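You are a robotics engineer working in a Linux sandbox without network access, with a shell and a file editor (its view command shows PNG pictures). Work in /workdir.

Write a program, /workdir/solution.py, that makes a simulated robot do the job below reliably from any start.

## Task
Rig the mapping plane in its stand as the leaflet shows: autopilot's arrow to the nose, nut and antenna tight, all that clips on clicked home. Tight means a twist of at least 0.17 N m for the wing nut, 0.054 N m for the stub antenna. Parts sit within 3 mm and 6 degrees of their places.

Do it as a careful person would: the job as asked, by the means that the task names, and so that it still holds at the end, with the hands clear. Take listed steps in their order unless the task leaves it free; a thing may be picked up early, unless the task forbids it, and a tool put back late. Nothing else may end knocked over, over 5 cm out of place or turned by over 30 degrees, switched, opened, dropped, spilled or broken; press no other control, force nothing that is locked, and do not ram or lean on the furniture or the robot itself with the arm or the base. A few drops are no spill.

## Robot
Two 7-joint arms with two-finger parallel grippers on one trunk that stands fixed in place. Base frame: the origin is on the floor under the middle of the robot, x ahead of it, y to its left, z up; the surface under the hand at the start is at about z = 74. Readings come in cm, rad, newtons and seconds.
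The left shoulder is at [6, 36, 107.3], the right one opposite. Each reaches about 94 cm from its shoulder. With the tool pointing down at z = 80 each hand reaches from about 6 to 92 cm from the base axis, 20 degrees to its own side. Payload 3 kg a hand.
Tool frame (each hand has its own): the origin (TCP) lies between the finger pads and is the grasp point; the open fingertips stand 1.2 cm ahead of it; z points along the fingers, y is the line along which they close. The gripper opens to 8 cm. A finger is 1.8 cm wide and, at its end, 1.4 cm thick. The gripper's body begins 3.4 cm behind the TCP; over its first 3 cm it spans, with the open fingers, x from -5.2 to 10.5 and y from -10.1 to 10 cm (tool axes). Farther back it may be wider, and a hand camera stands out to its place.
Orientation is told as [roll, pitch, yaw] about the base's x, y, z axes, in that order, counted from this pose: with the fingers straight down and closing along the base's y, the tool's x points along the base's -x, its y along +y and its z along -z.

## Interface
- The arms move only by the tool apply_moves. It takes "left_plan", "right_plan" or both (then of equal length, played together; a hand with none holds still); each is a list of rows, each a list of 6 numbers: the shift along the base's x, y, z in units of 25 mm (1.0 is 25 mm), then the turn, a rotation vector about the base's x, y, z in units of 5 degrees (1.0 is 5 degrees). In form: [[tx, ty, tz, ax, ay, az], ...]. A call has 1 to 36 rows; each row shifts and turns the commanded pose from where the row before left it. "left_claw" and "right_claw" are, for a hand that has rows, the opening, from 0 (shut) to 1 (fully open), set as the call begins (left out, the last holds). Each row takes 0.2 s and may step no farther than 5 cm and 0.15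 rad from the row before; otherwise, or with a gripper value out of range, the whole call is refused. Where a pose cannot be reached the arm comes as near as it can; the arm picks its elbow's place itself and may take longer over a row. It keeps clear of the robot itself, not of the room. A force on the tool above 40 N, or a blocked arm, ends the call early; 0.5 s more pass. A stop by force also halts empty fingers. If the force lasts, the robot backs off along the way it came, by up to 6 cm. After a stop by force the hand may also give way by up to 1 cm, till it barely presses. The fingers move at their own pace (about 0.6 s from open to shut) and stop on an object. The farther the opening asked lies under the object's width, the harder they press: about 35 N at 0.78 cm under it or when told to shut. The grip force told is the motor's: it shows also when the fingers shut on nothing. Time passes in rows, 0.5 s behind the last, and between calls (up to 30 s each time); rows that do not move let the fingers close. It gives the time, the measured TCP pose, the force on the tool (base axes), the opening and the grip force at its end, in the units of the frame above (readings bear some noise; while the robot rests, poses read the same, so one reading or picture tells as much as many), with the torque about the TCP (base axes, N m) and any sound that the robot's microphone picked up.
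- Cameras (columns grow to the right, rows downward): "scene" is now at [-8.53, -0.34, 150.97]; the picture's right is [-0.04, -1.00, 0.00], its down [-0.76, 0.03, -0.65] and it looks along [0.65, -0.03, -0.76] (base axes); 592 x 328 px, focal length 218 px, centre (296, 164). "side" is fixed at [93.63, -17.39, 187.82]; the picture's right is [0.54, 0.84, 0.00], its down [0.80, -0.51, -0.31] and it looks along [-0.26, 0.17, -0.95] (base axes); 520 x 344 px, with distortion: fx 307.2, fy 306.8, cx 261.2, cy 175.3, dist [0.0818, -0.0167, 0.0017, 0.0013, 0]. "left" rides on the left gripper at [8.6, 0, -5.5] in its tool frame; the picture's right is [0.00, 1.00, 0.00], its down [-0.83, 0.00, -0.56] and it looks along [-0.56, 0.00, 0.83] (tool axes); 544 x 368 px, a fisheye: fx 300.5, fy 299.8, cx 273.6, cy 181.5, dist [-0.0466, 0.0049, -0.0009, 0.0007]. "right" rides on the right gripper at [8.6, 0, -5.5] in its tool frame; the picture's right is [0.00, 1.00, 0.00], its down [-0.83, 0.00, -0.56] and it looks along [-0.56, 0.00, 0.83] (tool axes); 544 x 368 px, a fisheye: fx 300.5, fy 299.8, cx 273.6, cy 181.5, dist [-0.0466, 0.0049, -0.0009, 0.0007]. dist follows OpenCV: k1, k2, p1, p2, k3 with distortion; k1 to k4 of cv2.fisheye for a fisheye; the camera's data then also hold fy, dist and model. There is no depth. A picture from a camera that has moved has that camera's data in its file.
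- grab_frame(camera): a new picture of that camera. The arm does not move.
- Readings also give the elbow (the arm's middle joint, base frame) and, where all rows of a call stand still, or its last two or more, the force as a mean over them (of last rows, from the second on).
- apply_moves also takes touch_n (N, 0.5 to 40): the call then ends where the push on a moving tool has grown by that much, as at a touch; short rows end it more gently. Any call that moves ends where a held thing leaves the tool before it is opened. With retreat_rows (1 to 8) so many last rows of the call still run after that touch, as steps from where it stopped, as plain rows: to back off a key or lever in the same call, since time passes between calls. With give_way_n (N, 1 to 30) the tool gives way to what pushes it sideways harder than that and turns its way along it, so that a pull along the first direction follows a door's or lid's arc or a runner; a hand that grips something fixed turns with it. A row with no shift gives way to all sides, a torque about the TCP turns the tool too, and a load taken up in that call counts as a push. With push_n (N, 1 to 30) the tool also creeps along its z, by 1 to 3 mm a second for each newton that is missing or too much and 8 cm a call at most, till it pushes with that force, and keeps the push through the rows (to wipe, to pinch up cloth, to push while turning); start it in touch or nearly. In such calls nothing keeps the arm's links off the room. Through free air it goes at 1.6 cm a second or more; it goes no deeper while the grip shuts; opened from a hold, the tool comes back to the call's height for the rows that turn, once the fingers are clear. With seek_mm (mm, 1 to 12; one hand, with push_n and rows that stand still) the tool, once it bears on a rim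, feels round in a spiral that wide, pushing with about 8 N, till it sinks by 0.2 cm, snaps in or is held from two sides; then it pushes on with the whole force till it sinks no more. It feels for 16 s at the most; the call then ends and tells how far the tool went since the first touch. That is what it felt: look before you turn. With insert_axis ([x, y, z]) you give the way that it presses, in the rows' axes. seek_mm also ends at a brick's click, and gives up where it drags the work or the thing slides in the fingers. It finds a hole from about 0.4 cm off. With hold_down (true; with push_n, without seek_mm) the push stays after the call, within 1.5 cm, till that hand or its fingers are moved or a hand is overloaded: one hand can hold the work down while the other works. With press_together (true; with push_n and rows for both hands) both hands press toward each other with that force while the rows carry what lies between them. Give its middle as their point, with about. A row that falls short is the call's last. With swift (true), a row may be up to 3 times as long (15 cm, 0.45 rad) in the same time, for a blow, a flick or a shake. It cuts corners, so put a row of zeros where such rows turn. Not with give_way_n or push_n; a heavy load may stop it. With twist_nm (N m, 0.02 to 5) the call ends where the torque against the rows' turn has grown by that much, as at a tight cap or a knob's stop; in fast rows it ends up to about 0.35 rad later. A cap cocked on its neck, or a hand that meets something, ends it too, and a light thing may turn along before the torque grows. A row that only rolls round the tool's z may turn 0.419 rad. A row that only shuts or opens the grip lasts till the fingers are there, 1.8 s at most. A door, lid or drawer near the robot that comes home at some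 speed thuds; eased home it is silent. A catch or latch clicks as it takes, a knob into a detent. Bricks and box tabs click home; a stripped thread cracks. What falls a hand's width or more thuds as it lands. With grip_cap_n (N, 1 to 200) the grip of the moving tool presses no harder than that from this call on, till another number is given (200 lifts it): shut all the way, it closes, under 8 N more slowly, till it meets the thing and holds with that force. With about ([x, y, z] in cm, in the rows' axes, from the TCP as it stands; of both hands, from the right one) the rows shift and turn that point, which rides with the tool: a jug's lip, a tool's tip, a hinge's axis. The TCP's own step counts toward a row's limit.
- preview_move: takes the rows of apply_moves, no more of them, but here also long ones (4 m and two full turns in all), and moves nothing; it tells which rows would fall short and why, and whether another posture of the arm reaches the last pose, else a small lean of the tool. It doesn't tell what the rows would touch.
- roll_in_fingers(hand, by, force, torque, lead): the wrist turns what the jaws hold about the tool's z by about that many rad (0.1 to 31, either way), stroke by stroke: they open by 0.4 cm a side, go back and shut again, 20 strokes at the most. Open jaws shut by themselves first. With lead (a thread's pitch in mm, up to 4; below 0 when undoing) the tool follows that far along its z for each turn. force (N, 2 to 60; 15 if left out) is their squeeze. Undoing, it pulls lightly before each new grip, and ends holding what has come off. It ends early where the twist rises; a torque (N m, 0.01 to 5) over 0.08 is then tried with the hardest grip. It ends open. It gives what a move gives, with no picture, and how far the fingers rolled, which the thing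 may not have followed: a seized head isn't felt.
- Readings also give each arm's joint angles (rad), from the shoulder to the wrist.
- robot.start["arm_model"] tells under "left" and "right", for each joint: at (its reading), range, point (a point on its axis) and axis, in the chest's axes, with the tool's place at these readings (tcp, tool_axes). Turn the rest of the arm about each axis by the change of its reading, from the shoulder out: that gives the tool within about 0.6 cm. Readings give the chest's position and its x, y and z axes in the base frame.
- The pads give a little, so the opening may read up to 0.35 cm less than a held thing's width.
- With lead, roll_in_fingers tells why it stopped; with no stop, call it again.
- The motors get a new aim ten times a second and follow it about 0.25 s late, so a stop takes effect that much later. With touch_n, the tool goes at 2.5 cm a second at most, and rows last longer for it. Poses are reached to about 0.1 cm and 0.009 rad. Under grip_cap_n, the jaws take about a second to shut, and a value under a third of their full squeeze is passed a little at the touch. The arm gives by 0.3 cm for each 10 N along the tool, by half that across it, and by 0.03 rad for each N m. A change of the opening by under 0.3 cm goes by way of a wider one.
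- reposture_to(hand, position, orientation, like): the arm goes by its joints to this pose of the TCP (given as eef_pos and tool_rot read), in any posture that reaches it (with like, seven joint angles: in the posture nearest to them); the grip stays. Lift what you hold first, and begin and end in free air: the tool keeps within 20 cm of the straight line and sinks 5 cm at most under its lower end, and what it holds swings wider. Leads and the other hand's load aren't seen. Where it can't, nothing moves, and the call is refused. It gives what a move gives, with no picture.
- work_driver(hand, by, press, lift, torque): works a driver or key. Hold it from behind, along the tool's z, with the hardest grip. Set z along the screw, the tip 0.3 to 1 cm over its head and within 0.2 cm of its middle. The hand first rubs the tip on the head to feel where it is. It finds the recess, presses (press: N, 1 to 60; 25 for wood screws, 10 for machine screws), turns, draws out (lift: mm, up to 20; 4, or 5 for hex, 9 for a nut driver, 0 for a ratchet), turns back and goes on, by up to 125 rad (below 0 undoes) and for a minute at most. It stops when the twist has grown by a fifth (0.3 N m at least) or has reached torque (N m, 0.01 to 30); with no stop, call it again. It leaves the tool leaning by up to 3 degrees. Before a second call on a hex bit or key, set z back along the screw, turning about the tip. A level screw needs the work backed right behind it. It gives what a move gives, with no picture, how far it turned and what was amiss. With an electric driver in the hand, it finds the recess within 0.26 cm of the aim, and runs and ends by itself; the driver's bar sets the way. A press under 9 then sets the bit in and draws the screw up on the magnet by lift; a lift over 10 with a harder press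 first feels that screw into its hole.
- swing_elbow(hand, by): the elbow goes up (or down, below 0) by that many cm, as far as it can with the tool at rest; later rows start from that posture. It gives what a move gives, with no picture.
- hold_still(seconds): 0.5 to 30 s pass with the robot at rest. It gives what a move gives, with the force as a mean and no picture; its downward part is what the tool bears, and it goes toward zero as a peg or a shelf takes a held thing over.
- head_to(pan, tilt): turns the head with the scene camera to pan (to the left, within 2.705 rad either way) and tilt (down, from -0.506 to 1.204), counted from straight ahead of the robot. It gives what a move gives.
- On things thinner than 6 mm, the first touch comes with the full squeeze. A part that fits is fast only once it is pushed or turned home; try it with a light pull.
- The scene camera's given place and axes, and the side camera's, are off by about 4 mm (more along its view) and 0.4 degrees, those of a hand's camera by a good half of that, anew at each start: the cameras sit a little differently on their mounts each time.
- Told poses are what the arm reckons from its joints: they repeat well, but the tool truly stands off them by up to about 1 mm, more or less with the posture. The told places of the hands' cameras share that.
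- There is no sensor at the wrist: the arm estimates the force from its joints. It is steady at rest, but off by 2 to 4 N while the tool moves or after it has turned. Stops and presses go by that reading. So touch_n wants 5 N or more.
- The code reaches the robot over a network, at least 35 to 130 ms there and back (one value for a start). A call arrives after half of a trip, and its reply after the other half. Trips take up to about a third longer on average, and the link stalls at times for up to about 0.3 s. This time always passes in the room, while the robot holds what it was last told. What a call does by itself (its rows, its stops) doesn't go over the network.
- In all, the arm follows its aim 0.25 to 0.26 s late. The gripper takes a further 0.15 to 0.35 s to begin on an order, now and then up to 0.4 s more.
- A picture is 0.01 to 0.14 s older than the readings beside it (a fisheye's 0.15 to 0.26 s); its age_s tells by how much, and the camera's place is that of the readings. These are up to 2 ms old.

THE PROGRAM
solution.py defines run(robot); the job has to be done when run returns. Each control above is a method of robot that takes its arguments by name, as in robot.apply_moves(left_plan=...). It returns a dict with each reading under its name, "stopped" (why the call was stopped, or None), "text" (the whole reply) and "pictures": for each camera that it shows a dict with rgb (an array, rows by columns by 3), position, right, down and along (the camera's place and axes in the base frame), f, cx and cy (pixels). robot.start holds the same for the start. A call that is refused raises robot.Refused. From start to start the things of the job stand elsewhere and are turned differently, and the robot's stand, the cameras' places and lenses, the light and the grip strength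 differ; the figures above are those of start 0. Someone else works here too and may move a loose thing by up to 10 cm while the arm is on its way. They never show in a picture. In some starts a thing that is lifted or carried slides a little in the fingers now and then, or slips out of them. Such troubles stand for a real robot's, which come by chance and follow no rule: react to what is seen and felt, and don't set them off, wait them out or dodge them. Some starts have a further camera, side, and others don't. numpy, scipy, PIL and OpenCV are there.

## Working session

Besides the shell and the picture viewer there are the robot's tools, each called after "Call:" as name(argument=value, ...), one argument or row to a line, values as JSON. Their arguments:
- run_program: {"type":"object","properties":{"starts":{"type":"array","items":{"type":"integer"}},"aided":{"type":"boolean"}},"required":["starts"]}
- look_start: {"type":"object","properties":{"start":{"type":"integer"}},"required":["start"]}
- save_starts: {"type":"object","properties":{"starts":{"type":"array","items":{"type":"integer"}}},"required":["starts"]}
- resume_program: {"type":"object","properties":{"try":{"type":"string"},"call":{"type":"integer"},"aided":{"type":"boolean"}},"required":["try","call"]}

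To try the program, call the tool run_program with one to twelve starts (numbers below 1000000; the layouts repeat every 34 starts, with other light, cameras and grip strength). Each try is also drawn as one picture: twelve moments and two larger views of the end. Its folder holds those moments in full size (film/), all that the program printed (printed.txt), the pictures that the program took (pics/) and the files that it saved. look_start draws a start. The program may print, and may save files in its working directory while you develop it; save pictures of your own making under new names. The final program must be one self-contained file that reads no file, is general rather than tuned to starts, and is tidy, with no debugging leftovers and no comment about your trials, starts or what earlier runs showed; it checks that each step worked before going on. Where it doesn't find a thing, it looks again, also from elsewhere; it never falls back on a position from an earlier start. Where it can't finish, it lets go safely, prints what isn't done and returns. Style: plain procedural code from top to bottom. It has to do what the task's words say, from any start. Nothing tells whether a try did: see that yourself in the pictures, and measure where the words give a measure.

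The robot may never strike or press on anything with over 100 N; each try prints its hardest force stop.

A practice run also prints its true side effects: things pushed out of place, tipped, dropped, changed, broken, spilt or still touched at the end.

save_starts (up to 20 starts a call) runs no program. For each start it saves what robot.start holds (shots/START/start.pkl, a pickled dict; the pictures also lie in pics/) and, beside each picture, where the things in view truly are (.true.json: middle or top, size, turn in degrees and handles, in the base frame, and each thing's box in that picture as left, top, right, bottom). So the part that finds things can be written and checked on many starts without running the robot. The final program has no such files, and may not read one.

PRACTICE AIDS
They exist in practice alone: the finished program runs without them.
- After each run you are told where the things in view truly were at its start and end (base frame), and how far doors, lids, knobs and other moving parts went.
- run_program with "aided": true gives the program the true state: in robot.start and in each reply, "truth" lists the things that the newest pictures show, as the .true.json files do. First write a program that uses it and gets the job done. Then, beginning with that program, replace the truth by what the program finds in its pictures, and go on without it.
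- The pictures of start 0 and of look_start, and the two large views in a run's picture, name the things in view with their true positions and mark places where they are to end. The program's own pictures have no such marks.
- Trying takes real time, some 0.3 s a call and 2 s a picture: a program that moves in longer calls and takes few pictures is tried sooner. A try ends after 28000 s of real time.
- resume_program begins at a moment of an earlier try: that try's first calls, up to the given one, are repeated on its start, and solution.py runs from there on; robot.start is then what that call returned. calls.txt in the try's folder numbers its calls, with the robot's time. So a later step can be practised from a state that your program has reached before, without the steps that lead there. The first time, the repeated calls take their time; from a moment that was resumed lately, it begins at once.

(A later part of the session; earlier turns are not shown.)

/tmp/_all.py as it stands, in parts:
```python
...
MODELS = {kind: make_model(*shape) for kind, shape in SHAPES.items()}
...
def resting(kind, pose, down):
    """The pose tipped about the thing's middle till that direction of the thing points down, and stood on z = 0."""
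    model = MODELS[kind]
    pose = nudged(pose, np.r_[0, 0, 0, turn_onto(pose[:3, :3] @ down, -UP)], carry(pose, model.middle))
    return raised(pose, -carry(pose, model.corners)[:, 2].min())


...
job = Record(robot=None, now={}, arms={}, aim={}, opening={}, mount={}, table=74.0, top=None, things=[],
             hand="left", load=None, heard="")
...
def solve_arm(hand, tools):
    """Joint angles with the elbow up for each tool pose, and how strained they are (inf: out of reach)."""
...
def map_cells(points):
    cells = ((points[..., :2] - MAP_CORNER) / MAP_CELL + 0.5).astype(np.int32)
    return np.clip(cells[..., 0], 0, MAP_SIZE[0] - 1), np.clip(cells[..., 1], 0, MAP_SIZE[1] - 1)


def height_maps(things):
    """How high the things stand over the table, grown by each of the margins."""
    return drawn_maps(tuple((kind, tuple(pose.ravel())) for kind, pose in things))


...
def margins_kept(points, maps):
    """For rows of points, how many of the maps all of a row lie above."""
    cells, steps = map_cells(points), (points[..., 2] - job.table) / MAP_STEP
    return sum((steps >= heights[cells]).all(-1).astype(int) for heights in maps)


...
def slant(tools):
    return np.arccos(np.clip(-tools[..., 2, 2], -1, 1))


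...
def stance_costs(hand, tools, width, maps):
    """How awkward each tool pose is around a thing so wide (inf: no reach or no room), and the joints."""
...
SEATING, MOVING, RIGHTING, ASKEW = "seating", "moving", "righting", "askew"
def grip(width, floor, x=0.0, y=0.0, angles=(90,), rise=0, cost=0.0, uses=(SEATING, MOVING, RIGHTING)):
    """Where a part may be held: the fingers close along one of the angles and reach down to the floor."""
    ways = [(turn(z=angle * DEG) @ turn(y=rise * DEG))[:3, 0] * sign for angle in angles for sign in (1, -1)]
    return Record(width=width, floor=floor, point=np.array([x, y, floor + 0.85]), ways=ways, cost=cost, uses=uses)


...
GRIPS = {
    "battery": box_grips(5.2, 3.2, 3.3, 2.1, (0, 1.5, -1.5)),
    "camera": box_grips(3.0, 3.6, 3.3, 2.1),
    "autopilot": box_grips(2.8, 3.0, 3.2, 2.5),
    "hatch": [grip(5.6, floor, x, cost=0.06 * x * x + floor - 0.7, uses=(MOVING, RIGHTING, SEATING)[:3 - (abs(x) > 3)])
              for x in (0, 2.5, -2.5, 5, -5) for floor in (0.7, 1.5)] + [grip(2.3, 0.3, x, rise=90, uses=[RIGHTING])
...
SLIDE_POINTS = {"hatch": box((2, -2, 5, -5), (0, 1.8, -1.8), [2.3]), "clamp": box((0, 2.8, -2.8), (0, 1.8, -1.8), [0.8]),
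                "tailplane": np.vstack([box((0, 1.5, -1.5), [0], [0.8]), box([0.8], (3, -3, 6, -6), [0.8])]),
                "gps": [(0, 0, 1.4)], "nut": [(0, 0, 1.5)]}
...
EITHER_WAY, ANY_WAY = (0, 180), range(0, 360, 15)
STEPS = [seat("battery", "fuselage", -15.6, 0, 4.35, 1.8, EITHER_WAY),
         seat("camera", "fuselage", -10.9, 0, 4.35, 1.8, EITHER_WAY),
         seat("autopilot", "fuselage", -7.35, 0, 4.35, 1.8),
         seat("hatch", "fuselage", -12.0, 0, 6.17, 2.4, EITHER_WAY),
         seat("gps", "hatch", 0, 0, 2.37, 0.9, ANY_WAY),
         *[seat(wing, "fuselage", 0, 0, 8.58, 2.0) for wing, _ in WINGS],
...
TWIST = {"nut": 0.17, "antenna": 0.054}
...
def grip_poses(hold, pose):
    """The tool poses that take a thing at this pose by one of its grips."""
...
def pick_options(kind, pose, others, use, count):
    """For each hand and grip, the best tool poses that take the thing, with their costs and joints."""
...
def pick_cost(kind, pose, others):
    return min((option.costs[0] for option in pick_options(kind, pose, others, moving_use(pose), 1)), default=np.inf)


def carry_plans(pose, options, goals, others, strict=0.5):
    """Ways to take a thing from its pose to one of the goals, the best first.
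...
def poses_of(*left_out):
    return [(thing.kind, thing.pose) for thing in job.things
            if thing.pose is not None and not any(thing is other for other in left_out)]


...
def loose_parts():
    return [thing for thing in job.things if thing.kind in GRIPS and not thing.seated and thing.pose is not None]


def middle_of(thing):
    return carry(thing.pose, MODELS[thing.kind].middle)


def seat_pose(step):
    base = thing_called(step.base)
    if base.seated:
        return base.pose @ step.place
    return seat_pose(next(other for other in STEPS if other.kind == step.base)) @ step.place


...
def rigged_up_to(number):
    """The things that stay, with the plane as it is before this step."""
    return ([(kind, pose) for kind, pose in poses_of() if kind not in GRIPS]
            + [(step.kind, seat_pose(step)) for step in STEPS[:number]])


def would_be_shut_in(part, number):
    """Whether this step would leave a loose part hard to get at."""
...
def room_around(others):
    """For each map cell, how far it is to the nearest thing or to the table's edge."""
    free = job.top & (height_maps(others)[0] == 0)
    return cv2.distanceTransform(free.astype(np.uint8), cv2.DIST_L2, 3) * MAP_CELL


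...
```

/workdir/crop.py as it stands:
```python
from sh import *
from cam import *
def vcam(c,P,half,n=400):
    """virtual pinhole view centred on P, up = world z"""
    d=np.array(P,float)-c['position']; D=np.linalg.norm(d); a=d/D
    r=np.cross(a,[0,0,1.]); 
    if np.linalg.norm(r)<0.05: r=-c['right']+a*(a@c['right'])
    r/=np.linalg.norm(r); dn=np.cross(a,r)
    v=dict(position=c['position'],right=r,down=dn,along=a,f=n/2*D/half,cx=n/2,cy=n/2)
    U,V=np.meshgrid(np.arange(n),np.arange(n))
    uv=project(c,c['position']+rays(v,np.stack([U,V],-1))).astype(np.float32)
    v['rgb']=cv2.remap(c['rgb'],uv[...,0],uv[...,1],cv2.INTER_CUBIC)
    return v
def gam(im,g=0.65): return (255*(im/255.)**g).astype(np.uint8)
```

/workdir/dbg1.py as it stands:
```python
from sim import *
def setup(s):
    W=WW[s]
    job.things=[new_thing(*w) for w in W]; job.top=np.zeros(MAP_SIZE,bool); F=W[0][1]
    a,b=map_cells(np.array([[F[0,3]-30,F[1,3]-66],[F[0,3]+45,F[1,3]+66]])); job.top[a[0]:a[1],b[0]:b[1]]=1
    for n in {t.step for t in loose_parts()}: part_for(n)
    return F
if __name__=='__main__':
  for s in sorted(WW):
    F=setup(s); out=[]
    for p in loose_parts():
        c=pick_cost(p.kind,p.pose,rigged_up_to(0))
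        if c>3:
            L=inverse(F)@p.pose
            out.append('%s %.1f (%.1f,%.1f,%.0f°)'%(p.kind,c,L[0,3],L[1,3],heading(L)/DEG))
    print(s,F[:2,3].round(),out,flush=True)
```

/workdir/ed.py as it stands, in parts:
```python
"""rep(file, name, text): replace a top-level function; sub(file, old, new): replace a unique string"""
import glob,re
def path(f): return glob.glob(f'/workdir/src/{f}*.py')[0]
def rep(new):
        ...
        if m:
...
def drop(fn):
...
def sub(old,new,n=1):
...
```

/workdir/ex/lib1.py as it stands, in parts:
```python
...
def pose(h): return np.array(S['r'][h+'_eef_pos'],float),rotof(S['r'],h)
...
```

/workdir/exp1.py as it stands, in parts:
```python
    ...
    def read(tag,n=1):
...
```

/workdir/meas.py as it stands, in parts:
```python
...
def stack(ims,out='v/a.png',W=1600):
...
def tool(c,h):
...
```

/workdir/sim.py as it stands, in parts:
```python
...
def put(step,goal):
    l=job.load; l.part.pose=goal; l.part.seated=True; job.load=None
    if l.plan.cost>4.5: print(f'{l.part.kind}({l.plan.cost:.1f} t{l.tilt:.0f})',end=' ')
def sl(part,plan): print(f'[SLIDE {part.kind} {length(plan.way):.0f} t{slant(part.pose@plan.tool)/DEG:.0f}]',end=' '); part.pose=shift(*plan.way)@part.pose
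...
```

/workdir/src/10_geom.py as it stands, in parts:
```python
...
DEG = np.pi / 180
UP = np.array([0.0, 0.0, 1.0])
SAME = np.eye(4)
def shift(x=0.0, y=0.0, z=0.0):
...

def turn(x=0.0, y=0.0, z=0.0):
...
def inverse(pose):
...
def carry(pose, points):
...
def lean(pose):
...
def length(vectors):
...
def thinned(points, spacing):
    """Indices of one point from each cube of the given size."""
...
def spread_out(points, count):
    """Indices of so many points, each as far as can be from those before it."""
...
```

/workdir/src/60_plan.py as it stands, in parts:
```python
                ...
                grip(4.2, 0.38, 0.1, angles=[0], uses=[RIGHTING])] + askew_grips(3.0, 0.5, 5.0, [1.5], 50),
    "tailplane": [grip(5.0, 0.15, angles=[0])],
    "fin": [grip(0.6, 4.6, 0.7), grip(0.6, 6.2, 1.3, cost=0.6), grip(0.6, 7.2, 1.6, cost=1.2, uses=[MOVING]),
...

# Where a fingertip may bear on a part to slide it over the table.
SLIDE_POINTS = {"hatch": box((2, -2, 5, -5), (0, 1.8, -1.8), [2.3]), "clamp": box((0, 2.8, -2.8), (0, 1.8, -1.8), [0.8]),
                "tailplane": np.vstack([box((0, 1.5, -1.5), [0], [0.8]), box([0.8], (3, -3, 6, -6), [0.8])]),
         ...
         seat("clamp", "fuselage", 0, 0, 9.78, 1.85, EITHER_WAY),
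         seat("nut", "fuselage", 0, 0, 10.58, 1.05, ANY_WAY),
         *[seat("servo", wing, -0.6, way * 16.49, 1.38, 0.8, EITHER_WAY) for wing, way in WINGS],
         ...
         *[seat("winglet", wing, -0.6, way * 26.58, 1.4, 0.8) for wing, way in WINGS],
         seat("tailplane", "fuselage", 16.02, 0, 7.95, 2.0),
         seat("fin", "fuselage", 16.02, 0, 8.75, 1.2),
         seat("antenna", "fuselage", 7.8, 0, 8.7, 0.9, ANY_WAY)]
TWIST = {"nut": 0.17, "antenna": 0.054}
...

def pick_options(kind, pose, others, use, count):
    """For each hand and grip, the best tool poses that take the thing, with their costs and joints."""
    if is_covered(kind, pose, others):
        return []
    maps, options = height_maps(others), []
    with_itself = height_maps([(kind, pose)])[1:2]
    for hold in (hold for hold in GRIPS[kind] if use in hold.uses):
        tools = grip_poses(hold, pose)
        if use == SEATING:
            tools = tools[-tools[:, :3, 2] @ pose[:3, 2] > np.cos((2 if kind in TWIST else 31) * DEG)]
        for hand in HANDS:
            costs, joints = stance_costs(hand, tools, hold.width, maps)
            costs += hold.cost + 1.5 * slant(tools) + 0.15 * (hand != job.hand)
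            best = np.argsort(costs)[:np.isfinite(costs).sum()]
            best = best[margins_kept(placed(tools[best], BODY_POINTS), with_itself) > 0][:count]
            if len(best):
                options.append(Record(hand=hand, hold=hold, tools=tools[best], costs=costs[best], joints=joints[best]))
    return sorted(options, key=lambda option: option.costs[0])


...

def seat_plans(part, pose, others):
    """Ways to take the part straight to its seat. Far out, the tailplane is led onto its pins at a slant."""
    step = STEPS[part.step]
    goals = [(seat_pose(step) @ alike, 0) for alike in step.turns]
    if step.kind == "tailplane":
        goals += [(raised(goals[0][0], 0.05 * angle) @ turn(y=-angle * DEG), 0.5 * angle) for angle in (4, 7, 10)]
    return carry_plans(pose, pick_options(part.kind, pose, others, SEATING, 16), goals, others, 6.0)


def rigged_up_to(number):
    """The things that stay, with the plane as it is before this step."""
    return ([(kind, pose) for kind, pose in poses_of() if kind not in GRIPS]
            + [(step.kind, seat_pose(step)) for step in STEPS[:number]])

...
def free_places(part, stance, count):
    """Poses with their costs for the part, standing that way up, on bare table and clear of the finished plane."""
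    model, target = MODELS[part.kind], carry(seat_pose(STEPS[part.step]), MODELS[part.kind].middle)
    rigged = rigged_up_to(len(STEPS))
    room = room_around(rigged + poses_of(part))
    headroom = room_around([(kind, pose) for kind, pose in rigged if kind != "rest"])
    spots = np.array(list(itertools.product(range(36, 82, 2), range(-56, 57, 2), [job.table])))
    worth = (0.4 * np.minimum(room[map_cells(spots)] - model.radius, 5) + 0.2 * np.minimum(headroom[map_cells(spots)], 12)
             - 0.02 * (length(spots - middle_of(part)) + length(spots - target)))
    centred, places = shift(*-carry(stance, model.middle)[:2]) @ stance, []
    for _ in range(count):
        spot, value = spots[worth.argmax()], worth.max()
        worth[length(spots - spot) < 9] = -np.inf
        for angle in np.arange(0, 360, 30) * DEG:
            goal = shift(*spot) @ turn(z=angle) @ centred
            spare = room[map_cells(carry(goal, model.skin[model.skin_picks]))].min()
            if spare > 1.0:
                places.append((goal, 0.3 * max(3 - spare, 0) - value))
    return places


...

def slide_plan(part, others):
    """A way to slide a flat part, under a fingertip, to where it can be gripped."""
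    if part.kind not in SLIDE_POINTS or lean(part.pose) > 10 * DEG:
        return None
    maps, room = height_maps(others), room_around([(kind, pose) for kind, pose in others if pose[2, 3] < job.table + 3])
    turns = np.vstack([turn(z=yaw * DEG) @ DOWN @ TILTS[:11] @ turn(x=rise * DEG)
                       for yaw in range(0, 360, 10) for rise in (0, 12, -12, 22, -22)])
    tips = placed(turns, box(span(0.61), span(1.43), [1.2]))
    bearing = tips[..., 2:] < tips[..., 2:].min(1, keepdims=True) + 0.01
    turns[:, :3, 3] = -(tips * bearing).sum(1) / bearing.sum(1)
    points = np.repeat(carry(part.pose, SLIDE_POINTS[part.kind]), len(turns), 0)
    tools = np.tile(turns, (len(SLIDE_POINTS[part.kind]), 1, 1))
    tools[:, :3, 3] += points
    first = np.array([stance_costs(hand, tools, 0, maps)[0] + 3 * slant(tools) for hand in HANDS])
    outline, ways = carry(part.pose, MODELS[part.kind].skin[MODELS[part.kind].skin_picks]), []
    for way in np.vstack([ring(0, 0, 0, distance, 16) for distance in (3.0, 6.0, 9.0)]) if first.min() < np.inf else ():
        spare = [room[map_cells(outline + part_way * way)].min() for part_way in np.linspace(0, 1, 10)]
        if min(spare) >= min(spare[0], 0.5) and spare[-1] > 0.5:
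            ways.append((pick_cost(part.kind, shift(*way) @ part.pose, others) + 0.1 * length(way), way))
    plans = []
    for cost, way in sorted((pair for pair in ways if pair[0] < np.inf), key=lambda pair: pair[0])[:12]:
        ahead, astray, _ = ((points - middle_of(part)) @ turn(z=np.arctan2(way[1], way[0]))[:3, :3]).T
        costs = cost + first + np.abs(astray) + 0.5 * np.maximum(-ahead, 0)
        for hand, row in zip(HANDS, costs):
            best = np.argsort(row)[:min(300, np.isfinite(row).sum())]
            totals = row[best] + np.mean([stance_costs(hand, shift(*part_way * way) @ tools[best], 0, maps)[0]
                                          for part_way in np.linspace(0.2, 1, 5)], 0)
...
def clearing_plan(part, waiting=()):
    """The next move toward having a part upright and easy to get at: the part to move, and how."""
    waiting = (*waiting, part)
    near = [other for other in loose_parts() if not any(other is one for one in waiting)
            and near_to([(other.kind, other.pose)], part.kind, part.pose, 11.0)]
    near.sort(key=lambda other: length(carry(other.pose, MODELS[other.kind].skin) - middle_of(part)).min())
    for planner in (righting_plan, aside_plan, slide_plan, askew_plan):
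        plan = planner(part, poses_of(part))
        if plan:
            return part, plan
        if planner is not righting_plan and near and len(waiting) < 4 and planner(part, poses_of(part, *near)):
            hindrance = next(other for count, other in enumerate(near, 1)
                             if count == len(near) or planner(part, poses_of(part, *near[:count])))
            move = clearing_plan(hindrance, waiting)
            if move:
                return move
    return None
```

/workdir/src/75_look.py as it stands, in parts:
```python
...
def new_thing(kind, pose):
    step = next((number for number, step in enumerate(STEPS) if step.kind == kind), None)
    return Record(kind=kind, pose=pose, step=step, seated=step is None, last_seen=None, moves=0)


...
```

```bash
cd /workdir && for d in runs/009_* runs/010_*; do echo -n "$(basename $d): "; grep -h "PROBE" $d/log.txt | sed 's/PROBE //' | tr '\n' ';'; echo; done; grep -h -A6 "==== step 17" runs/008_start0/log.txt | head -3; grep -h "^touch" runs/008_*/log.txt | python -c "
import sys,re,numpy as np
L=[list(map(float,re.findall(r'-?\d+\.\d+',l))) for l in sys.stdin]
print(len(L)); print([l[2] for l in L])"; grep -c "^seek" runs/008_*/log.txt; grep -h -B3 "snap" runs/008_start4/log.txt | grep "#" | cut -c1-150 | head -24
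```

```text
009_start0: open (0.53 0.57 0.47 0.51) tool yaw -170.1 ((55.00 85.80)) ;shut (0.43 0.46 0.49) tool yaw -170.1 ((55.00 85.80)) ;undo (0.52) tool yaw -166.0 ((59.00 85.80)) ;undo (0.44) tool yaw -161.9 ((63.00 85.80)) ;undo (0.46) tool yaw -157.9 ((67.00 85.80)) ;undo (0.40) tool yaw -153.9 ((71.00 85.80)) ;undo (0.45) tool yaw -150.0 ((75.00 85.80)) ;undo (0.40) tool yaw -146.1 ((79.00 85.80)) ;do (0.35) tool yaw -148.9 ((76.00 85.80)) ;do (0.56) tool yaw -151.7 ((73.00 85.80)) ;do (0.39) tool yaw -154.9 ((70.00 85.80)) ;do (0.45) tool yaw -158.0 ((67.00 85.80)) ;do (0.39) tool yaw -160.9 ((64.00 85.80)) ;do (0.36) tool yaw -163.6 ((61.00 85.80)) ;do (0.33) tool yaw -166.7 ((58.00 85.80)) ;do (0.50) tool yaw -169.7 ((55.00 85.80)) ;do (0.36) tool yaw -172.7 ((52.00 85.80)) ;do (0.38) tool yaw -175.7 ((49.00 85.80)) ;do (0.55) tool yaw -178.6 ((49.00 85.80)) ;do (0.41) tool yaw 178.3 ((49.00 85.80)) ;do (0.55) tool yaw 175.5 ((49.00 85.80)) ;do (0.53) tool yaw 172.2 ((49.00 85.80)) ;do (0.50) tool yaw 169.4 ((49.00 85.80)) ;do (0.53) tool yaw 166.2 ((48.00 85.80)) ;do (0.61) tool yaw 163.1 ((49.00 85.80)) ;do (0.51) tool yaw 160.2 ((49.00 85.80)) ;do (0.46) tool yaw 157.3 ((49.00 85.80)) ;do (0.37) tool yaw 154.3 ((49.00 85.80)) ;do (0.50) tool yaw 151.4 ((49.00 85.80)) ;do (0.50) tool yaw 148.2 ((49.00 85.80)) ;do (0.44) tool yaw 145.1 ((49.00 85.80)) ;do (0.47) tool yaw 142.2 ((49.00 85.80)) ;more (0.56) tool yaw 134.3 ((49.00 85.80)) ;more (0.41) tool yaw 126.5 ((49.00 85.80)) ;more (0.39) tool yaw 118.3 ((49.00 85.80)) ;more (0.44) tool yaw 110.2 ((49.00 85.80)) ;more (0.46) tool yaw 102.2 ((48.00 85.80)) ;more (0.40) tool yaw 94.0 ((48.00 85.80)) ;more (0.38) tool yaw 92.5 ((48.00 85.80)) ;more (0.41) tool yaw 92.5 ((48.00 85.80)) ;more (0.36) tool yaw 92.5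 ((48.00 85.80)) ;more (0.38) tool yaw 92.5 ((48.00 85.80)) ;more (0.38) tool yaw 92.5 ((48.00 85.80)) ;more (0.35) tool yaw 92.5 ((48.00 85.80)) ;
009_start25: open (0.04 0.05 0.06 0.10) tool yaw -106.3 ((88.00 85.30)) ;shut (0.30 0.32 0.28) tool yaw -106.3 ((88.00 85.30)) ;undo (0.12) tool yaw -102.6 ((92.00 85.30)) ;undo (0.24) tool yaw -98.4 ((96.00 85.30)) ;undo (0.19) tool yaw -94.4 ((100.00 85.30)) ;undo (0.08) tool yaw -90.8 ((103.00 85.30)) ;undo (0.11) tool yaw -86.5 ((108.00 85.30)) ;undo (0.04) tool yaw -82.7 ((111.00 85.30)) ;do (0.30) tool yaw -85.4 ((109.00 85.30)) ;do (0.10) tool yaw -88.3 ((106.00 85.30)) ;do (0.22) tool yaw -91.2 ((103.00 85.30)) ;do (0.11) tool yaw -94.5 ((100.00 85.30)) ;do (0.15) tool yaw -97.3 ((98.00 85.30)) ;do (0.12) tool yaw -100.4 ((95.00 85.30)) ;do (0.19) tool yaw -103.3 ((92.00 85.30)) ;do (0.52) tool yaw -106.4 ((90.00 85.30)) ;do (0.30) tool yaw -109.2 ((87.00 85.30)) ;do (0.51) tool yaw -112.4 ((85.00 85.30)) ;do (0.40) tool yaw -115.3 ((82.00 85.30)) ;do (0.46) tool yaw -118.2 ((81.00 85.30)) ;do (0.44) tool yaw -121.4 ((81.00 85.30)) ;do (0.59) tool yaw -124.4 ((81.00 85.30)) ;do (0.41) tool yaw -127.2 ((81.00 85.30)) ;do (0.35) tool yaw -130.4 ((80.00 85.30)) ;do (0.48) tool yaw -133.3 ((80.00 85.30)) ;do (0.38) tool yaw -136.3 ((80.00 85.30)) ;do (0.38) tool yaw -139.3 ((80.00 85.30)) ;do (0.39) tool yaw -142.4 ((80.00 85.30)) ;do (0.44) tool yaw -145.5 ((80.00 85.30)) ;do (0.68) tool yaw -148.4 ((79.00 85.30)) ;do (0.50) tool yaw -151.3 ((79.00 85.30)) ;do (0.54) tool yaw -154.2 ((79.00 85.30)) ;more (0.49) tool yaw -162.4 ((79.00 85.30)) ;more (0.43) tool yaw -170.4 ((79.00 85.30)) ;more (0.33) tool yaw -178.2 ((78.00 85.30)) ;more (0.29) tool yaw 173.9 ((78.00 85.30)) ;more (0.46) tool yaw 165.5 ((78.00 85.30)) ;more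 (0.53) tool yaw 157.6 ((78.00 85.30)) ;more (0.52) tool yaw 149.9 ((78.00 85.30)) ;more (0.39) tool yaw 141.9 ((78.00 85.30)) ;more (0.27) tool yaw 133.5 ((78.00 85.30)) ;more (0.36) tool yaw 125.4 ((78.00 85.30)) ;more (0.35) tool yaw 117.8 ((78.00 85.30)) ;more (0.18) tool yaw 109.7 ((77.00 85.30)) ;
009_start34: open (-0.06 -0.21 -0.24 -0.20) tool yaw -96.8 ((23.00 85.80)) ;shut (-0.15 -0.19 -0.11) tool yaw -96.8 ((23.00 85.80)) ;undo (-0.20) tool yaw -93.1 ((27.00 85.80)) ;undo (-0.23) tool yaw -89.2 ((31.00 85.80)) ;undo (-0.11) tool yaw -85.1 ((35.00 85.80)) ;undo (-0.08) tool yaw -81.1 ((39.00 85.80)) ;undo (-0.19) tool yaw -77.1 ((43.00 85.80)) ;undo (-0.26) tool yaw -73.0 ((47.00 85.80)) ;do (-0.18) tool yaw -76.0 ((44.00 85.80)) ;do (-0.19) tool yaw -79.0 ((41.00 85.80)) ;do (-0.12) tool yaw -81.8 ((38.00 85.80)) ;do (-0.16) tool yaw -84.8 ((35.00 85.80)) ;do (0.00) tool yaw -87.9 ((32.00 85.80)) ;do (-0.18) tool yaw -90.9 ((29.00 85.80)) ;do (-0.09) tool yaw -93.8 ((26.00 85.80)) ;do (-0.16) tool yaw -96.7 ((23.00 85.80)) ;do (-0.05) tool yaw -100.1 ((20.00 85.80)) ;do (-0.02) tool yaw -102.9 ((17.00 85.80)) ;do (-0.26) tool yaw -105.8 ((15.00 85.80)) ;do (-0.15) tool yaw -108.7 ((15.00 85.80)) ;do (-0.07) tool yaw -112.0 ((15.00 85.80)) ;do (-0.15) tool yaw -115.0 ((15.00 85.80)) ;do (0.04) tool yaw -117.6 ((15.00 85.80)) ;do (0.00) tool yaw -120.7 ((15.00 85.80)) ;do (0.00) tool yaw -123.5 ((15.00 85.80)) ;do (-0.05) tool yaw -126.8 ((15.00 85.80)) ;do (-0.07) tool yaw -129.7 ((15.00 85.80)) ;do (-0.13) tool yaw -132.7 ((15.00 85.80)) ;do (-0.07) tool yaw -135.6 ((15.00 85.80)) ;do (-0.10) tool yaw -138.8 ((15.00 85.80)) ;do (0.04) tool yaw -141.6 ((15.00 85.80)) ;do (-0.11) tool yaw -144.8 ((15.00 85.80)) ;more (-0.10) tool yaw -152.9 ((15.00 85.80)) ;more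 (0.14) tool yaw -160.8 ((15.00 85.80)) ;more (0.02) tool yaw -169.0 ((15.00 85.80)) ;more (0.03) tool yaw -176.7 ((15.00 85.80)) ;more (-0.05) tool yaw 175.2 ((15.00 85.80)) ;more (-0.05) tool yaw 167.2 ((15.00 85.80)) ;more (-0.08) tool yaw 159.2 ((15.00 85.80)) ;more (0.01) tool yaw 151.2 ((15.00 85.80)) ;more (-0.10) tool yaw 143.1 ((15.00 85.80)) ;more (0.02) tool yaw 135.4 ((15.00 85.80)) ;more (0.11) tool yaw 127.2 ((15.00 85.80)) ;more (-0.15) tool yaw 119.2 ((15.00 85.80)) ;
010_start102: rolled G0 60 ;undone G32 90 ;cap3 G4 68 ;cap6 G6 62 ;cap10 G11 56 ;cap15 G13 52 ;cap20 G20 46 ;cap25 G24 46 ;cap30 G32 46 ;cap200 G32 46 ;collar w1.16 G32 46 ;hardroll G0 46 ;hardroll G0 46 ;
010_start136: rolled G0 62 ;undone G30 91 ;cap3 G4 71 ;cap6 G10 58 ;cap10 G10 57 ;cap15 G14 54 ;cap20 G18 48 ;cap25 G24 48 ;cap30 G30 48 ;cap200 G30 48 ;collar w1.18 G30 48 ;hardroll G0 48 ;hardroll G0 48 ;
010_start59: rolled G0 9 ;undone G44 39 ;cap3 G3 38 ;cap6 G6 33 ;cap10 G11 16 ;cap15 G15 7 ;cap20 G21 -9 ;cap25 G22 -11 ;cap30 G26 -14 ;cap200 G44 -35 ;hardroll G0 -37 ;hardroll G0 -37 ;
010_start68: rolled G0 35 ;undone G36 65 ;cap3 G5 41 ;cap6 G13 29 ;cap10 G12 28 ;cap15 G14 23 ;cap20 G23 22 ;cap25 G21 22 ;cap30 G28 22 ;cap200 G36 22 ;collar w1.15 G36 22 ;hardroll G0 22 ;hardroll G0 22 ;
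010_start93: rolled G0 46 ;undone G27 65 ;cap3 G4 65 ;cap6 G8 64 ;cap10 G10 64 ;cap15 G15 50 ;cap20 G15 48 ;cap25 G27 30 ;cap30 G27 29 ;cap200 G27 29 ;hardroll G0 28 ;hardroll G0 27 ;
==== step 17 antenna call 439 cpu 35 real 1183
pick antenna right cost 0.37 [0.00 0.00 4.95] tilt 0.01 to [68.12 9.95 82.64]
  #440 845s l 18 [37.02 49.77 111.95] F [-2.2 -2.4 -2.1] w 1.35 T -0.31
110
[-0.02, 0.03, 0.03, -0.17, -0.01, 0.03, 0.04, 0.0, 0.58, -0.03, 0.05, 0.01, 0.01, 0.2, -0.02, 0.14, 0.11, 0.3, -0.03, 2.03, 2.0, 2.0, -0.02, -0.06, 0.0, -0.01, 0.05, 0.14, 0.49, 0.0, 0.02, -0.09, -0.03, -0.04, -0.08, 0.07, 0.08, 0.29, -0.07, -0.02, 0.03, -0.07, 0.02, 0.07, 0.01, 0.03, 0.33, 0.08, -0.04, -0.0, -0.08, 0.04, -0.01, 0.06, 0.06, 0.35, 0.02, -0.03, 0.02, 0.04, -0.03, 1.69, -0.03, 0.09, 0.48, -0.04, -0.01, -0.05, -0.0, -0.06, 0.72, 0.05, 0.01, 0.24, -0.02, -0.06, 0.05, 0.03, 0.02, -0.03, 0.04, 0.64, 0.46, -0.03, 0.51, -0.03, -0.01, -0.01, 0.02, 0.17, 0.11, 0.3, -0.02, -0.1, -0.06, -0.05, -0.01, 1.63, 0.03, 0.02, 1.12, 0.01, 0.1, -0.04, -0.02, -0.02, 0.35, 0.06, 0.09, 0.29]
runs/008_start0/log.txt:0
runs/008_start1/log.txt:3
runs/008_start25/log.txt:0
runs/008_start32/log.txt:2
runs/008_start4/log.txt:2
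runs/008_start7/log.txt:3
  #115 188s l 2 [48.52 -0.08 84.63] F [0.9 3.0 -1.1] w 5.58 T -0.05
  #116 193s l 24 touch_n=6 [48.54 -0.07 82.03] F [-2.6 -4.1 1.1] w 5.58 T 0.05 | heard: snap row 21 (left): touch
  #120 198s l 5 [48.49 -0.04 89.02] F [0.1 -3.9 0.5] w 6.35 T -0.12
  #136 224s r 2 [48.61 -0.02 85.09] F [-0.3 -0.8 -1.0] w 3.13 T 0.10
  #137 227s r 13 touch_n=6 [48.56 -0.02 84.01] F [0.8 1.3 1.5] w 3.13 T 0.01 | heard: snap row 12 (right): touch
  #141 233s r 5 [48.57 -0.07 90.99] F [-0.2 0.6 -0.3] w 3.94 T -0.02
  #371 804s r 2 [59.45 9.18 87.48] F [-1.4 5.5 2.4] w 2.26 T 0.06
  #372 807s r 12 touch_n=6 [59.40 9.23 86.41] F [0.9 -0.1 1.2] w 2.26 T -0.08 | heard: snap row 12 (right): touch
  #376 812s r 5 [59.45 9.17 93.46] F [0.3 1.6 -0.8] w 3.07 T 0.01
  #391 836s r 2 [59.37 -9.35 87.79] F [-0.4 7.5 1.8] w 2.29 T -0.13
  #392 839s r 12 touch_n=6 [59.37 -9.23 86.69] F [0.5 0.7 -0.2] w 2.29 T -0.06 | heard: snap row 11 (right): touch
  #396 844s r 5 [59.32 -9.31 93.64] F [-0.3 -0.6 0.0] w 3.10 T 0.00
  #410 866s r 2 [60.69 26.66 89.87] F [0.0 1.1 -1.0] w 0.47 T 0.10
  #411 868s r 12 touch_n=6 [60.74 26.64 88.83] F [-0.8 -0.9 1.7] w 0.47 T -0.11 | heard: snap row 10 (right): touch
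  #415 874s r 5 [60.72 26.64 95.86] F [-0.1 -0.7 0.3] w 1.27 T -0.14
  #430 894s r 2 [60.51 -26.55 88.35] F [-0.9 -1.6 -0.4] w 0.47 T 0.12
  #431 897s r 12 touch_n=6 [60.49 -26.61 87.33] F [0.1 1.1 1.1] w 0.47 T -0.11 | heard: snap row 11 (right): touch
  #435 903s r 5 [60.45 -26.60 94.29] F [-0.3 1.1 -0.6] w 1.27 T -0.23
  #470 960s l 2 [77.31 0.16 90.05] F [-0.7 -0.5 -0.1] w 0.56 T 0.01
  #471 963s l 15 touch_n=6 [77.29 0.12 88.71] F [-0.1 0.3 2.2] w 0.56 T 0.06 | heard: snap row 12 (left): touch
  #475 969s l 5 [77.26 0.16 95.69] F [-1.1 -1.1 -0.9] w 1.36 T -0.14
```

```bash
cd /workdir && cat > e2.py <<'EOF'
from ed import *
rep('''
def seat(kind, base, x, y, z, depth, turns=(0,), leans=(0,), tilt=31):
    """A step of the leaflet: the part's place on its base, how deep it goes in, and the turns that look alike.

    At the end of the arms' reach the part may go in at one of the leans, and the hand may tilt on it.
    """
    return Record(kind=kind, base=base, place=shift(x, y, z), depth=depth, turns=[turn(z=a * DEG) for a in turns],
                  leans=np.multiply(leans, DEG), tilt=tilt * DEG)
''')
sub('''seat("nut", "fuselage", 0, 0, 10.58, 1.05, ANY_WAY),''','''seat("nut", "fuselage", 0, 0, 10.58, 1.05, ANY_WAY, tilt=2),''')
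sub('''7.95, 2.0),''','''7.95, 2.0, leans=(0, 3, 5, 7, 9, 11, 13), tilt=47),''')
sub('''8.75, 1.2),''','''8.75, 1.2, tilt=47),''')
sub('''8.7, 0.9, ANY_WAY)]''','''8.7, 0.9, ANY_WAY, (0, 1.5, 3, 4), tilt=2)]''')
sub('''def pick_options(kind, pose, others, use, count):''','''def pick_options(kind, pose, others, use, count, tilt=np.pi):''')
sub('''        if use == SEATING:
            tools = tools[-tools[:, :3, 2] @ pose[:3, 2] > np.cos((2 if kind in TWIST else 31) * DEG)]
''','''        tools = tools[-tools[:, :3, 2] @ pose[:3, 2] >= np.cos(tilt)]
''')
rep('''
def seat_plans(part, pose, others):
    """Ways to take the part straight to its seat."""
    step, plans = STEPS[part.step], []
    options, home = pick_options(part.kind, pose, others, SEATING, 32, step.tilt), seat_pose(step)
    for angle in step.leans:
        leaning = resting(part.kind, SAME, (-np.sin(angle), 0, -np.cos(angle)))
        leaning[:2, 3] = 0
        plans += carry_plans(pose, options, [(home @ leaning @ alike, 30 * angle) for alike in step.turns], others, 6.0)
        if any(plan.cost < 30 * angle + 3 for plan in plans):
            break
    return sorted(plans, key=lambda plan: plan.cost)
''')
sub('''"tailplane": [grip(5.0, 0.15, angles=[0])],''','''"tailplane": [grip(5.0, 0.15, y=y, angles=[0], cost=0.3 * abs(y)) for y in (0, 1.0, -1.0)],''')
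EOF
python e2.py; sed -i "s/l=job.load; l.part.pose=goal; l.part.seated=True; job.load=None/l=job.load; l.part.pose=seat_pose(step); l.part.seated=True; job.load=None/; s/if l.plan.cost>4.5: print(f'{l.part.kind}({l.plan.cost:.1f} t{l.tilt:.0f})'/if l.plan.cost>4.5 or lean(goal)>.02: print(f'{l.part.kind}({l.plan.cost:.1f} t{l.tilt:.0f} L{lean(goal)\/DEG:.0f})'/" sim.py; (python sim.py 17 20 &  python sim.py 22 27; wait)
```

```text
22: [clamp t8] [winglet t0 ASKEW 2.0[0.8 0.6 0. ] f3.9] [servo t24] [winglet t8] [antenna t16] pod(4.6 t24 L0) 10s
17: [autopilot t8] [servo t31 ASKEW 1.2[0.2 1.  0.2] f1.1] [SLIDE nut 6 t41] [servo t0] [winglet t0] [SLIDE tailplane 6 t32] [tailplane t16] [fin t0] [nut t24] [pod t21] [winglet t0] [tailplane t8] [tailplane t8] [tailplane t8] [tailplane t8] [tailplane t8] [tailplane t8] [tailplane t8] [tailplane t8] [tailplane t8] [tailplane t8] [tailplane t8] [tailplane t8] [tailplane t8] [tailplane t8] !!FAIL tailplane loop [ 56. -38.] antenna(1.6 t0 L2) 292s
20: [SLIDE tailplane 9 t16] [winglet t0] [servo t8] [clamp t16] [winglet t8] [winglet t8] [winglet t8] [winglet t8] [winglet t8] [winglet t8] [winglet t8] [winglet t8] [winglet t8] [winglet t8] [winglet t8] [winglet t8] [winglet t8] [winglet t8] !!FAIL nut loop [64. 13.] [servo t16] [pod t14] [winglet t0] tailplane(10.5 t24 L11) [antenna t24] 51s
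27: [autopilot t24] [winglet t8] [SLIDE clamp 3 t22] [red wing t0] [SLIDE tailplane 9 t20] [pod t16] [clamp t24] [winglet t8] [servo t30] [tailplane t8] [tailplane t8] [tailplane t8] [tailplane t8] [tailplane t8] [tailplane t8] [tailplane t8] [tailplane t8] [tailplane t8] [tailplane t8] [tailplane t8] [tailplane t8] [tailplane t8] [tailplane t8] !!FAIL tailplane loop [ 54. -26.] [fin t8] [antenna t24] antenna(2.0 t0 L1) 332s
```

```bash
cd /workdir && cat > dbg3.py <<'EOF'
from dbg1 import *
F=setup(17); step=STEPS[15]; home=seat_pose(step); maps=height_maps(rigged_up_to(15))
a=job.arms['left']; print(a.ranges, a.points, a.tool[:3,3])
hold=GRIPS['tailplane'][1]; P=shift(50,30,74)
tools=inverse(P)@grip_poses(hold,P)
for L in (5,9,13,17,21):
    angle=L*DEG; leaning = resting('tailplane', SAME, (-np.sin(angle), 0, -np.cos(angle))); leaning[:2,3]=0
    T=home@leaning@tools
    j,s=solve_arm('left',T); c,_=stance_costs('left',T,5,maps)
    print(L,[(int(np.round(np.degrees(np.arcsin(t[1,2])))),int(np.sign(t[1,0])),round(float(x),1),round(float(y),1)) for t,x,y in zip(tools,s,c) if x<np.inf])
EOF
python dbg3.py
```

```text
[[-2.862  2.862]
 [-1.728  1.728]
 [-2.862  2.862]
 [ 0.105  3.037]
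 [-2.862  2.862]
 [-0.576  3.124]
 [-3.648  2.077]] [[ 6.   36.    0.  ]
 [ 6.   36.    0.  ]
 [ 0.29 36.58 31.08]
 [ 8.3  35.26 32.57]
 [45.79 29.26 22.53]
 [45.79 29.26 22.53]
 [54.49 27.89 11.83]] [54.48 27.89  1.83]
5 []
9 []
13 []
17 [(-24, 1, 1.0, 3.2), (-30, 1, 0.9, 3.1), (-36, 1, 0.9, 3.1), (-41, 1, 1.1, 3.3), (-46, 1, 1.3, 3.5), (-24, -1, 1.1, 3.3), (-30, -1, 0.9, 3.1), (-36, -1, 0.9, 3.1), (-41, -1, 1.1, 3.3), (-46, -1, 1.3, 3.5)]
21 [(-16, 1, 0.5, 2.7), (-24, 1, 0.4, 2.6), (-30, 1, 0.4, 2.6), (-36, 1, 0.5, 2.7), (-41, 1, 0.6, 2.8), (-46, 1, 0.8, 3.0), (-54, 1, 1.2, 3.4), (-16, -1, 0.8, inf), (-24, -1, 0.4, 2.6), (-30, -1, 0.4, 2.6), (-36, -1, 0.5, 2.7), (-41, -1, 0.6, 2.8), (-46, -1, 0.8, 3.0), (-54, -1, 1.2, 3.4)]
```

```bash
cd /workdir && cat > dbg4.py <<'EOF'
from dbg1 import *
ims=[]
for s,kind in ((15,'pod'),(30,'servo')):
    F=setup(s)
    p=max((p for p in loose_parts() if p.kind==kind),key=lambda p:pick_cost(p.kind,p.pose,rigged_up_to(0)))
    print(s,inverse(F)@p.pose)
    H=height_maps(poses_of(p))[0].astype(float); P=height_maps([(p.kind,p.pose)])[0]
    im=np.dstack([np.clip(H*2.5+40*(H>0),0,255)]*3).astype(np.uint8); im[P>0,0]=255; im[P>0,1]=P[P>0]*4
    i,j=map_cells(middle_of(p)); ims.append(cv2.resize(im[i-110:i+110,j-110:j+110][::-1,::-1],None,fx=2,fy=2,interpolation=cv2.INTER_NEAREST))
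stack(ims)
EOF
python dbg4.py; grep -n "def stack" -A12 meas.py
```

```text
15 [[ -0.819  -0.573  -0.001  -4.005]
 [  0.573  -0.819   0.001 -11.467]
 [ -0.002  -0.      1.      0.081]
 [  0.      0.      0.      1.   ]]
30 [[ -0.96    0.279   0.003 -13.678]
 [ -0.279  -0.96   -0.001  -4.803]
 [  0.003  -0.001   1.      0.148]
 [  0.      0.      0.      1.   ]]
24:def stack(ims,out='v/a.png',W=1600):
25-    rows=[];cur=[];w=0
26-    for i in ims:
27-        if w+i.shape[1]>W and cur: rows.append(cur);cur=[];w=0
28-        cur.append(i);w+=i.shape[1]+3
29-    rows.append(cur); o=np.zeros((sum(max(i.shape[0] for i in r)+3 for r in rows),max(sum(i.shape[1]+3 for i in r) for r in rows),3),np.uint8);y=0
30-    for r in rows:
31-        x=0
32-        for i in r: o[y:y+i.shape[0],x:x+i.shape[1]]=i;x+=i.shape[1]+3
33-        y+=max(i.shape[0] for i in r)+3
34-    cv2.imwrite(out,o[:,:,::-1])
35-def tool(c,h):
36-    T=np.eye(4); T[:3,:3]=Rot.from_euler('xyz',c['state'][h+'_tool_rot']).as_matrix()@np.diag([-1.,1,-1]); T[:3,3]=c['state'][h+'_eef_pos']; return T
```

View /workdir/v/a.png

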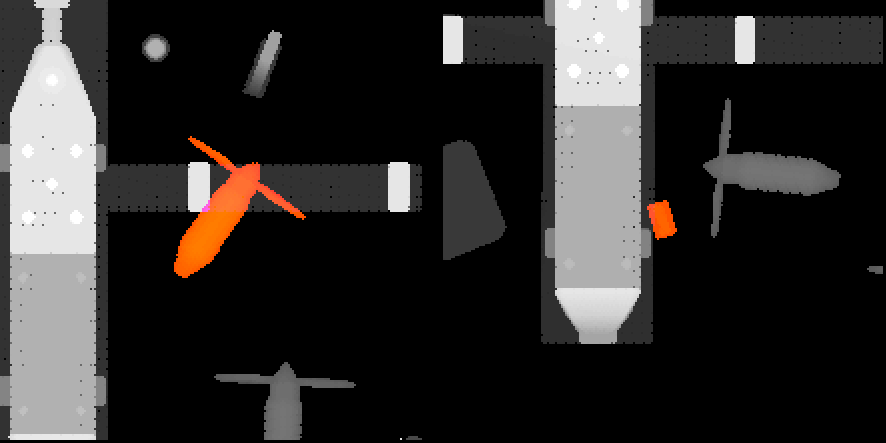

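```bash
cd /workdir && cat > dbg5.py <<'EOF'
from dbg1 import *
F=setup(30); kind='servo'
p=max((p for p in loose_parts() if p.kind==kind),key=lambda p:pick_cost(p.kind,p.pose,rigged_up_to(0)))
for n in (0,3,4):
  for use in (MOVING,ASKEW):
    o=pick_options(kind,p.pose,rigged_up_to(n),use,1); print(n,use,[(x.hand,round(float(x.costs[0]),1),round(float(slant(x.tools[0])/DEG))) for x in o[:3]])
print([would_be_shut_in(p,n) for n in range(9)])
EOF
python dbg5.py; python sim.py 30
```

```text
0 moving []
0 askew []
3 moving []
3 askew []
4 moving []
4 askew []
[False, False, False, True, True, True, True, True, False]
30: [winglet t10 ASKEW 0.8[0.  1.  0.2] f3.9] [clamp t24] [pod t8] [nut t30] !!FAIL servo there is no way to get at the servo [ 47. -10.] 10s
```

```bash
cd /workdir && cat > e3.py <<'EOF'
from ed import *
import re
p=path('60'); t=open(p).read()
a=t.index('\n# Where a fingertip may bear'); b=t.index('\n\ndef seat(')
t=t[:a]+t[b:]; open(p,'w').write(t)
sub('''def slide_plan(part, others):
    """A way to slide a flat part, under a fingertip, to where it can be gripped."""
    if part.kind not in SLIDE_POINTS or lean(part.pose) > 10 * DEG:
        return None
''','''def bearing_points(part):
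    """Places on top of a part that lie well over its foot."""
    skin = carry(part.pose, MODELS[part.kind].skin)
    foot = skin[skin[:, 2] < skin[:, 2].min() + 0.2]
    points = np.vstack([foot.mean(0) + share * (foot[spread_out(foot, count)] - foot.mean(0))
                        for share, count in ((0, 1), (0.35, 4), (0.7, 8))])
    points = points[thinned(points - points[0], 0.9)]
    points[:, 2] = [skin[length((skin - point)[:, :2]) < 0.7, 2].max() for point in points]
    return points


def slide_plan(part, others):
    """A way to slide a low part, under a fingertip, to where it can be gripped."""
    spots = bearing_points(part)
    if spots[:, 2].max() > job.table + 4:
        return None
''')
sub('''    points = np.repeat(carry(part.pose, SLIDE_POINTS[part.kind]), len(turns), 0)
    tools = np.tile(turns, (len(SLIDE_POINTS[part.kind]), 1, 1))
''','''    points, tools = np.repeat(spots, len(turns), 0), np.tile(turns, (len(spots), 1, 1))
''')
sub('''    maps, room = height_maps(others), room_around([(kind, pose) for kind, pose in others if pose[2, 3] < job.table + 3])
''','''    maps, low = height_maps(others), height_maps([(kind, pose) for kind, pose in others if pose[2, 3] < job.table + 3])
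''')
sub('''        spare = [room[map_cells(outline + part_way * way)].min() for part_way in np.linspace(0, 1, 10)]
        if min(spare) >= min(spare[0], 0.5) and spare[-1] > 0.5:
''','''        track = outline + 0.2 * UP + np.linspace(0.6 / length(way), 1, 10)[:, None, None] * way
        spare = margins_kept(track, low[:2])
        if spare.all() and (np.diff(spare) >= 0).all() and spare[-1] == 2 and job.top[map_cells(track)].all():
''')
sub('''for distance in (3.0, 6.0, 9.0)''','''for distance in (2.0, 4.0, 6.5, 9.0)''')
sub('''for planner in (righting_plan, aside_plan, slide_plan, askew_plan):''','''for planner in (righting_plan, aside_plan, askew_plan, slide_plan):''')
sub('''    waiting = (*waiting, part)
''','''    part.keep_off, waiting = [middle_of(other) for other in waiting], (*waiting, part)
''')
sub('''             - 0.02 * (length(spots - middle_of(part)) + length(spots - target)))
''','''             - 0.02 * (length(spots - middle_of(part)) + length(spots - target))
             - sum(length(spots - place) < model.radius + 14 for place in part.keep_off) * 3.0)
''')
sub('''last_seen=None, moves=0)''','''last_seen=None, moves=0, keep_off=[])''')
sub('''"tailplane": [grip(5.0, 0.15, y=y, angles=[0], cost=0.3 * abs(y)) for y in (0, 1.0, -1.0)],''',
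'''"tailplane": [grip(5.0, 0.15, y=y, angles=[0], cost=0.3 * abs(y)) for y in (0, 1.0, -1.0)]
    + [grip(5.1, 0.15, 0.22, -1.7 * way, [17.3 * way], cost=2.5, uses=[SEATING]) for way in (1, -1)],''')
EOF
python e3.py; (python sim.py 15 17 20 &  python sim.py 30 27 18; wait)
```

```text
30: [winglet t10 ASKEW 0.8[0.  1.  0.2] f3.9] [SLIDE servo 9 t27] [clamp t24] [pod t8] [nut t30] 11s
15: [battery t19 ASKEW 2.0[-0.5  0.9  0.2] f1.8] [autopilot t41] [SLIDE pod 7 t27] [winglet t0 ASKEW 0.8[0.3 0.9 0. ] f3.9] [servo t8 ASKEW 0.4[-0.2  1.   0. ] f1.2] [SLIDE tailplane 6 t8] [pod t24] [nut t24] [pod t30] [antenna t8] tailplane(4.4 t0 L3) 26s
17: [autopilot t8] [servo t31 ASKEW 1.2[0.2 1.  0.2] f1.1] [SLIDE nut 6 t32] [servo t0] [winglet t0] [SLIDE tailplane 7 t20] [tailplane t16] [fin t8] [nut t16] [pod t21] [pod t22] [winglet t0] tailplane(14.7 t41 L9) antenna(1.6 t0 L2) 40s
20: [SLIDE tailplane 9 t16] [winglet t0] [servo t8] [clamp t16] [winglet t0] [nut t36] [servo t16] [pod t14] [winglet t0] tailplane(10.5 t24 L11) [antenna t24] 23s
27: [autopilot t24] [antenna t24] [SLIDE clamp 4 t27] [red wing t0] [SLIDE tailplane 9 t16] [pod t16] [clamp t30] [winglet t8] [servo t30] [winglet t0] [tailplane t8] [tailplane t8] [tailplane t8] [tailplane t8] [tailplane t8] [tailplane t8] [tailplane t8] [tailplane t8] [tailplane t8] [tailplane t8] [tailplane t8] [tailplane t8] [tailplane t8] [tailplane t8] !!FAIL tailplane loop [ 54. -26.] [fin t8] antenna(1.9 t0 L1) 501s
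Still running in the background as job /tmp/bash_jobs.1000/e92eb6d365a7 (pid 3762).
```

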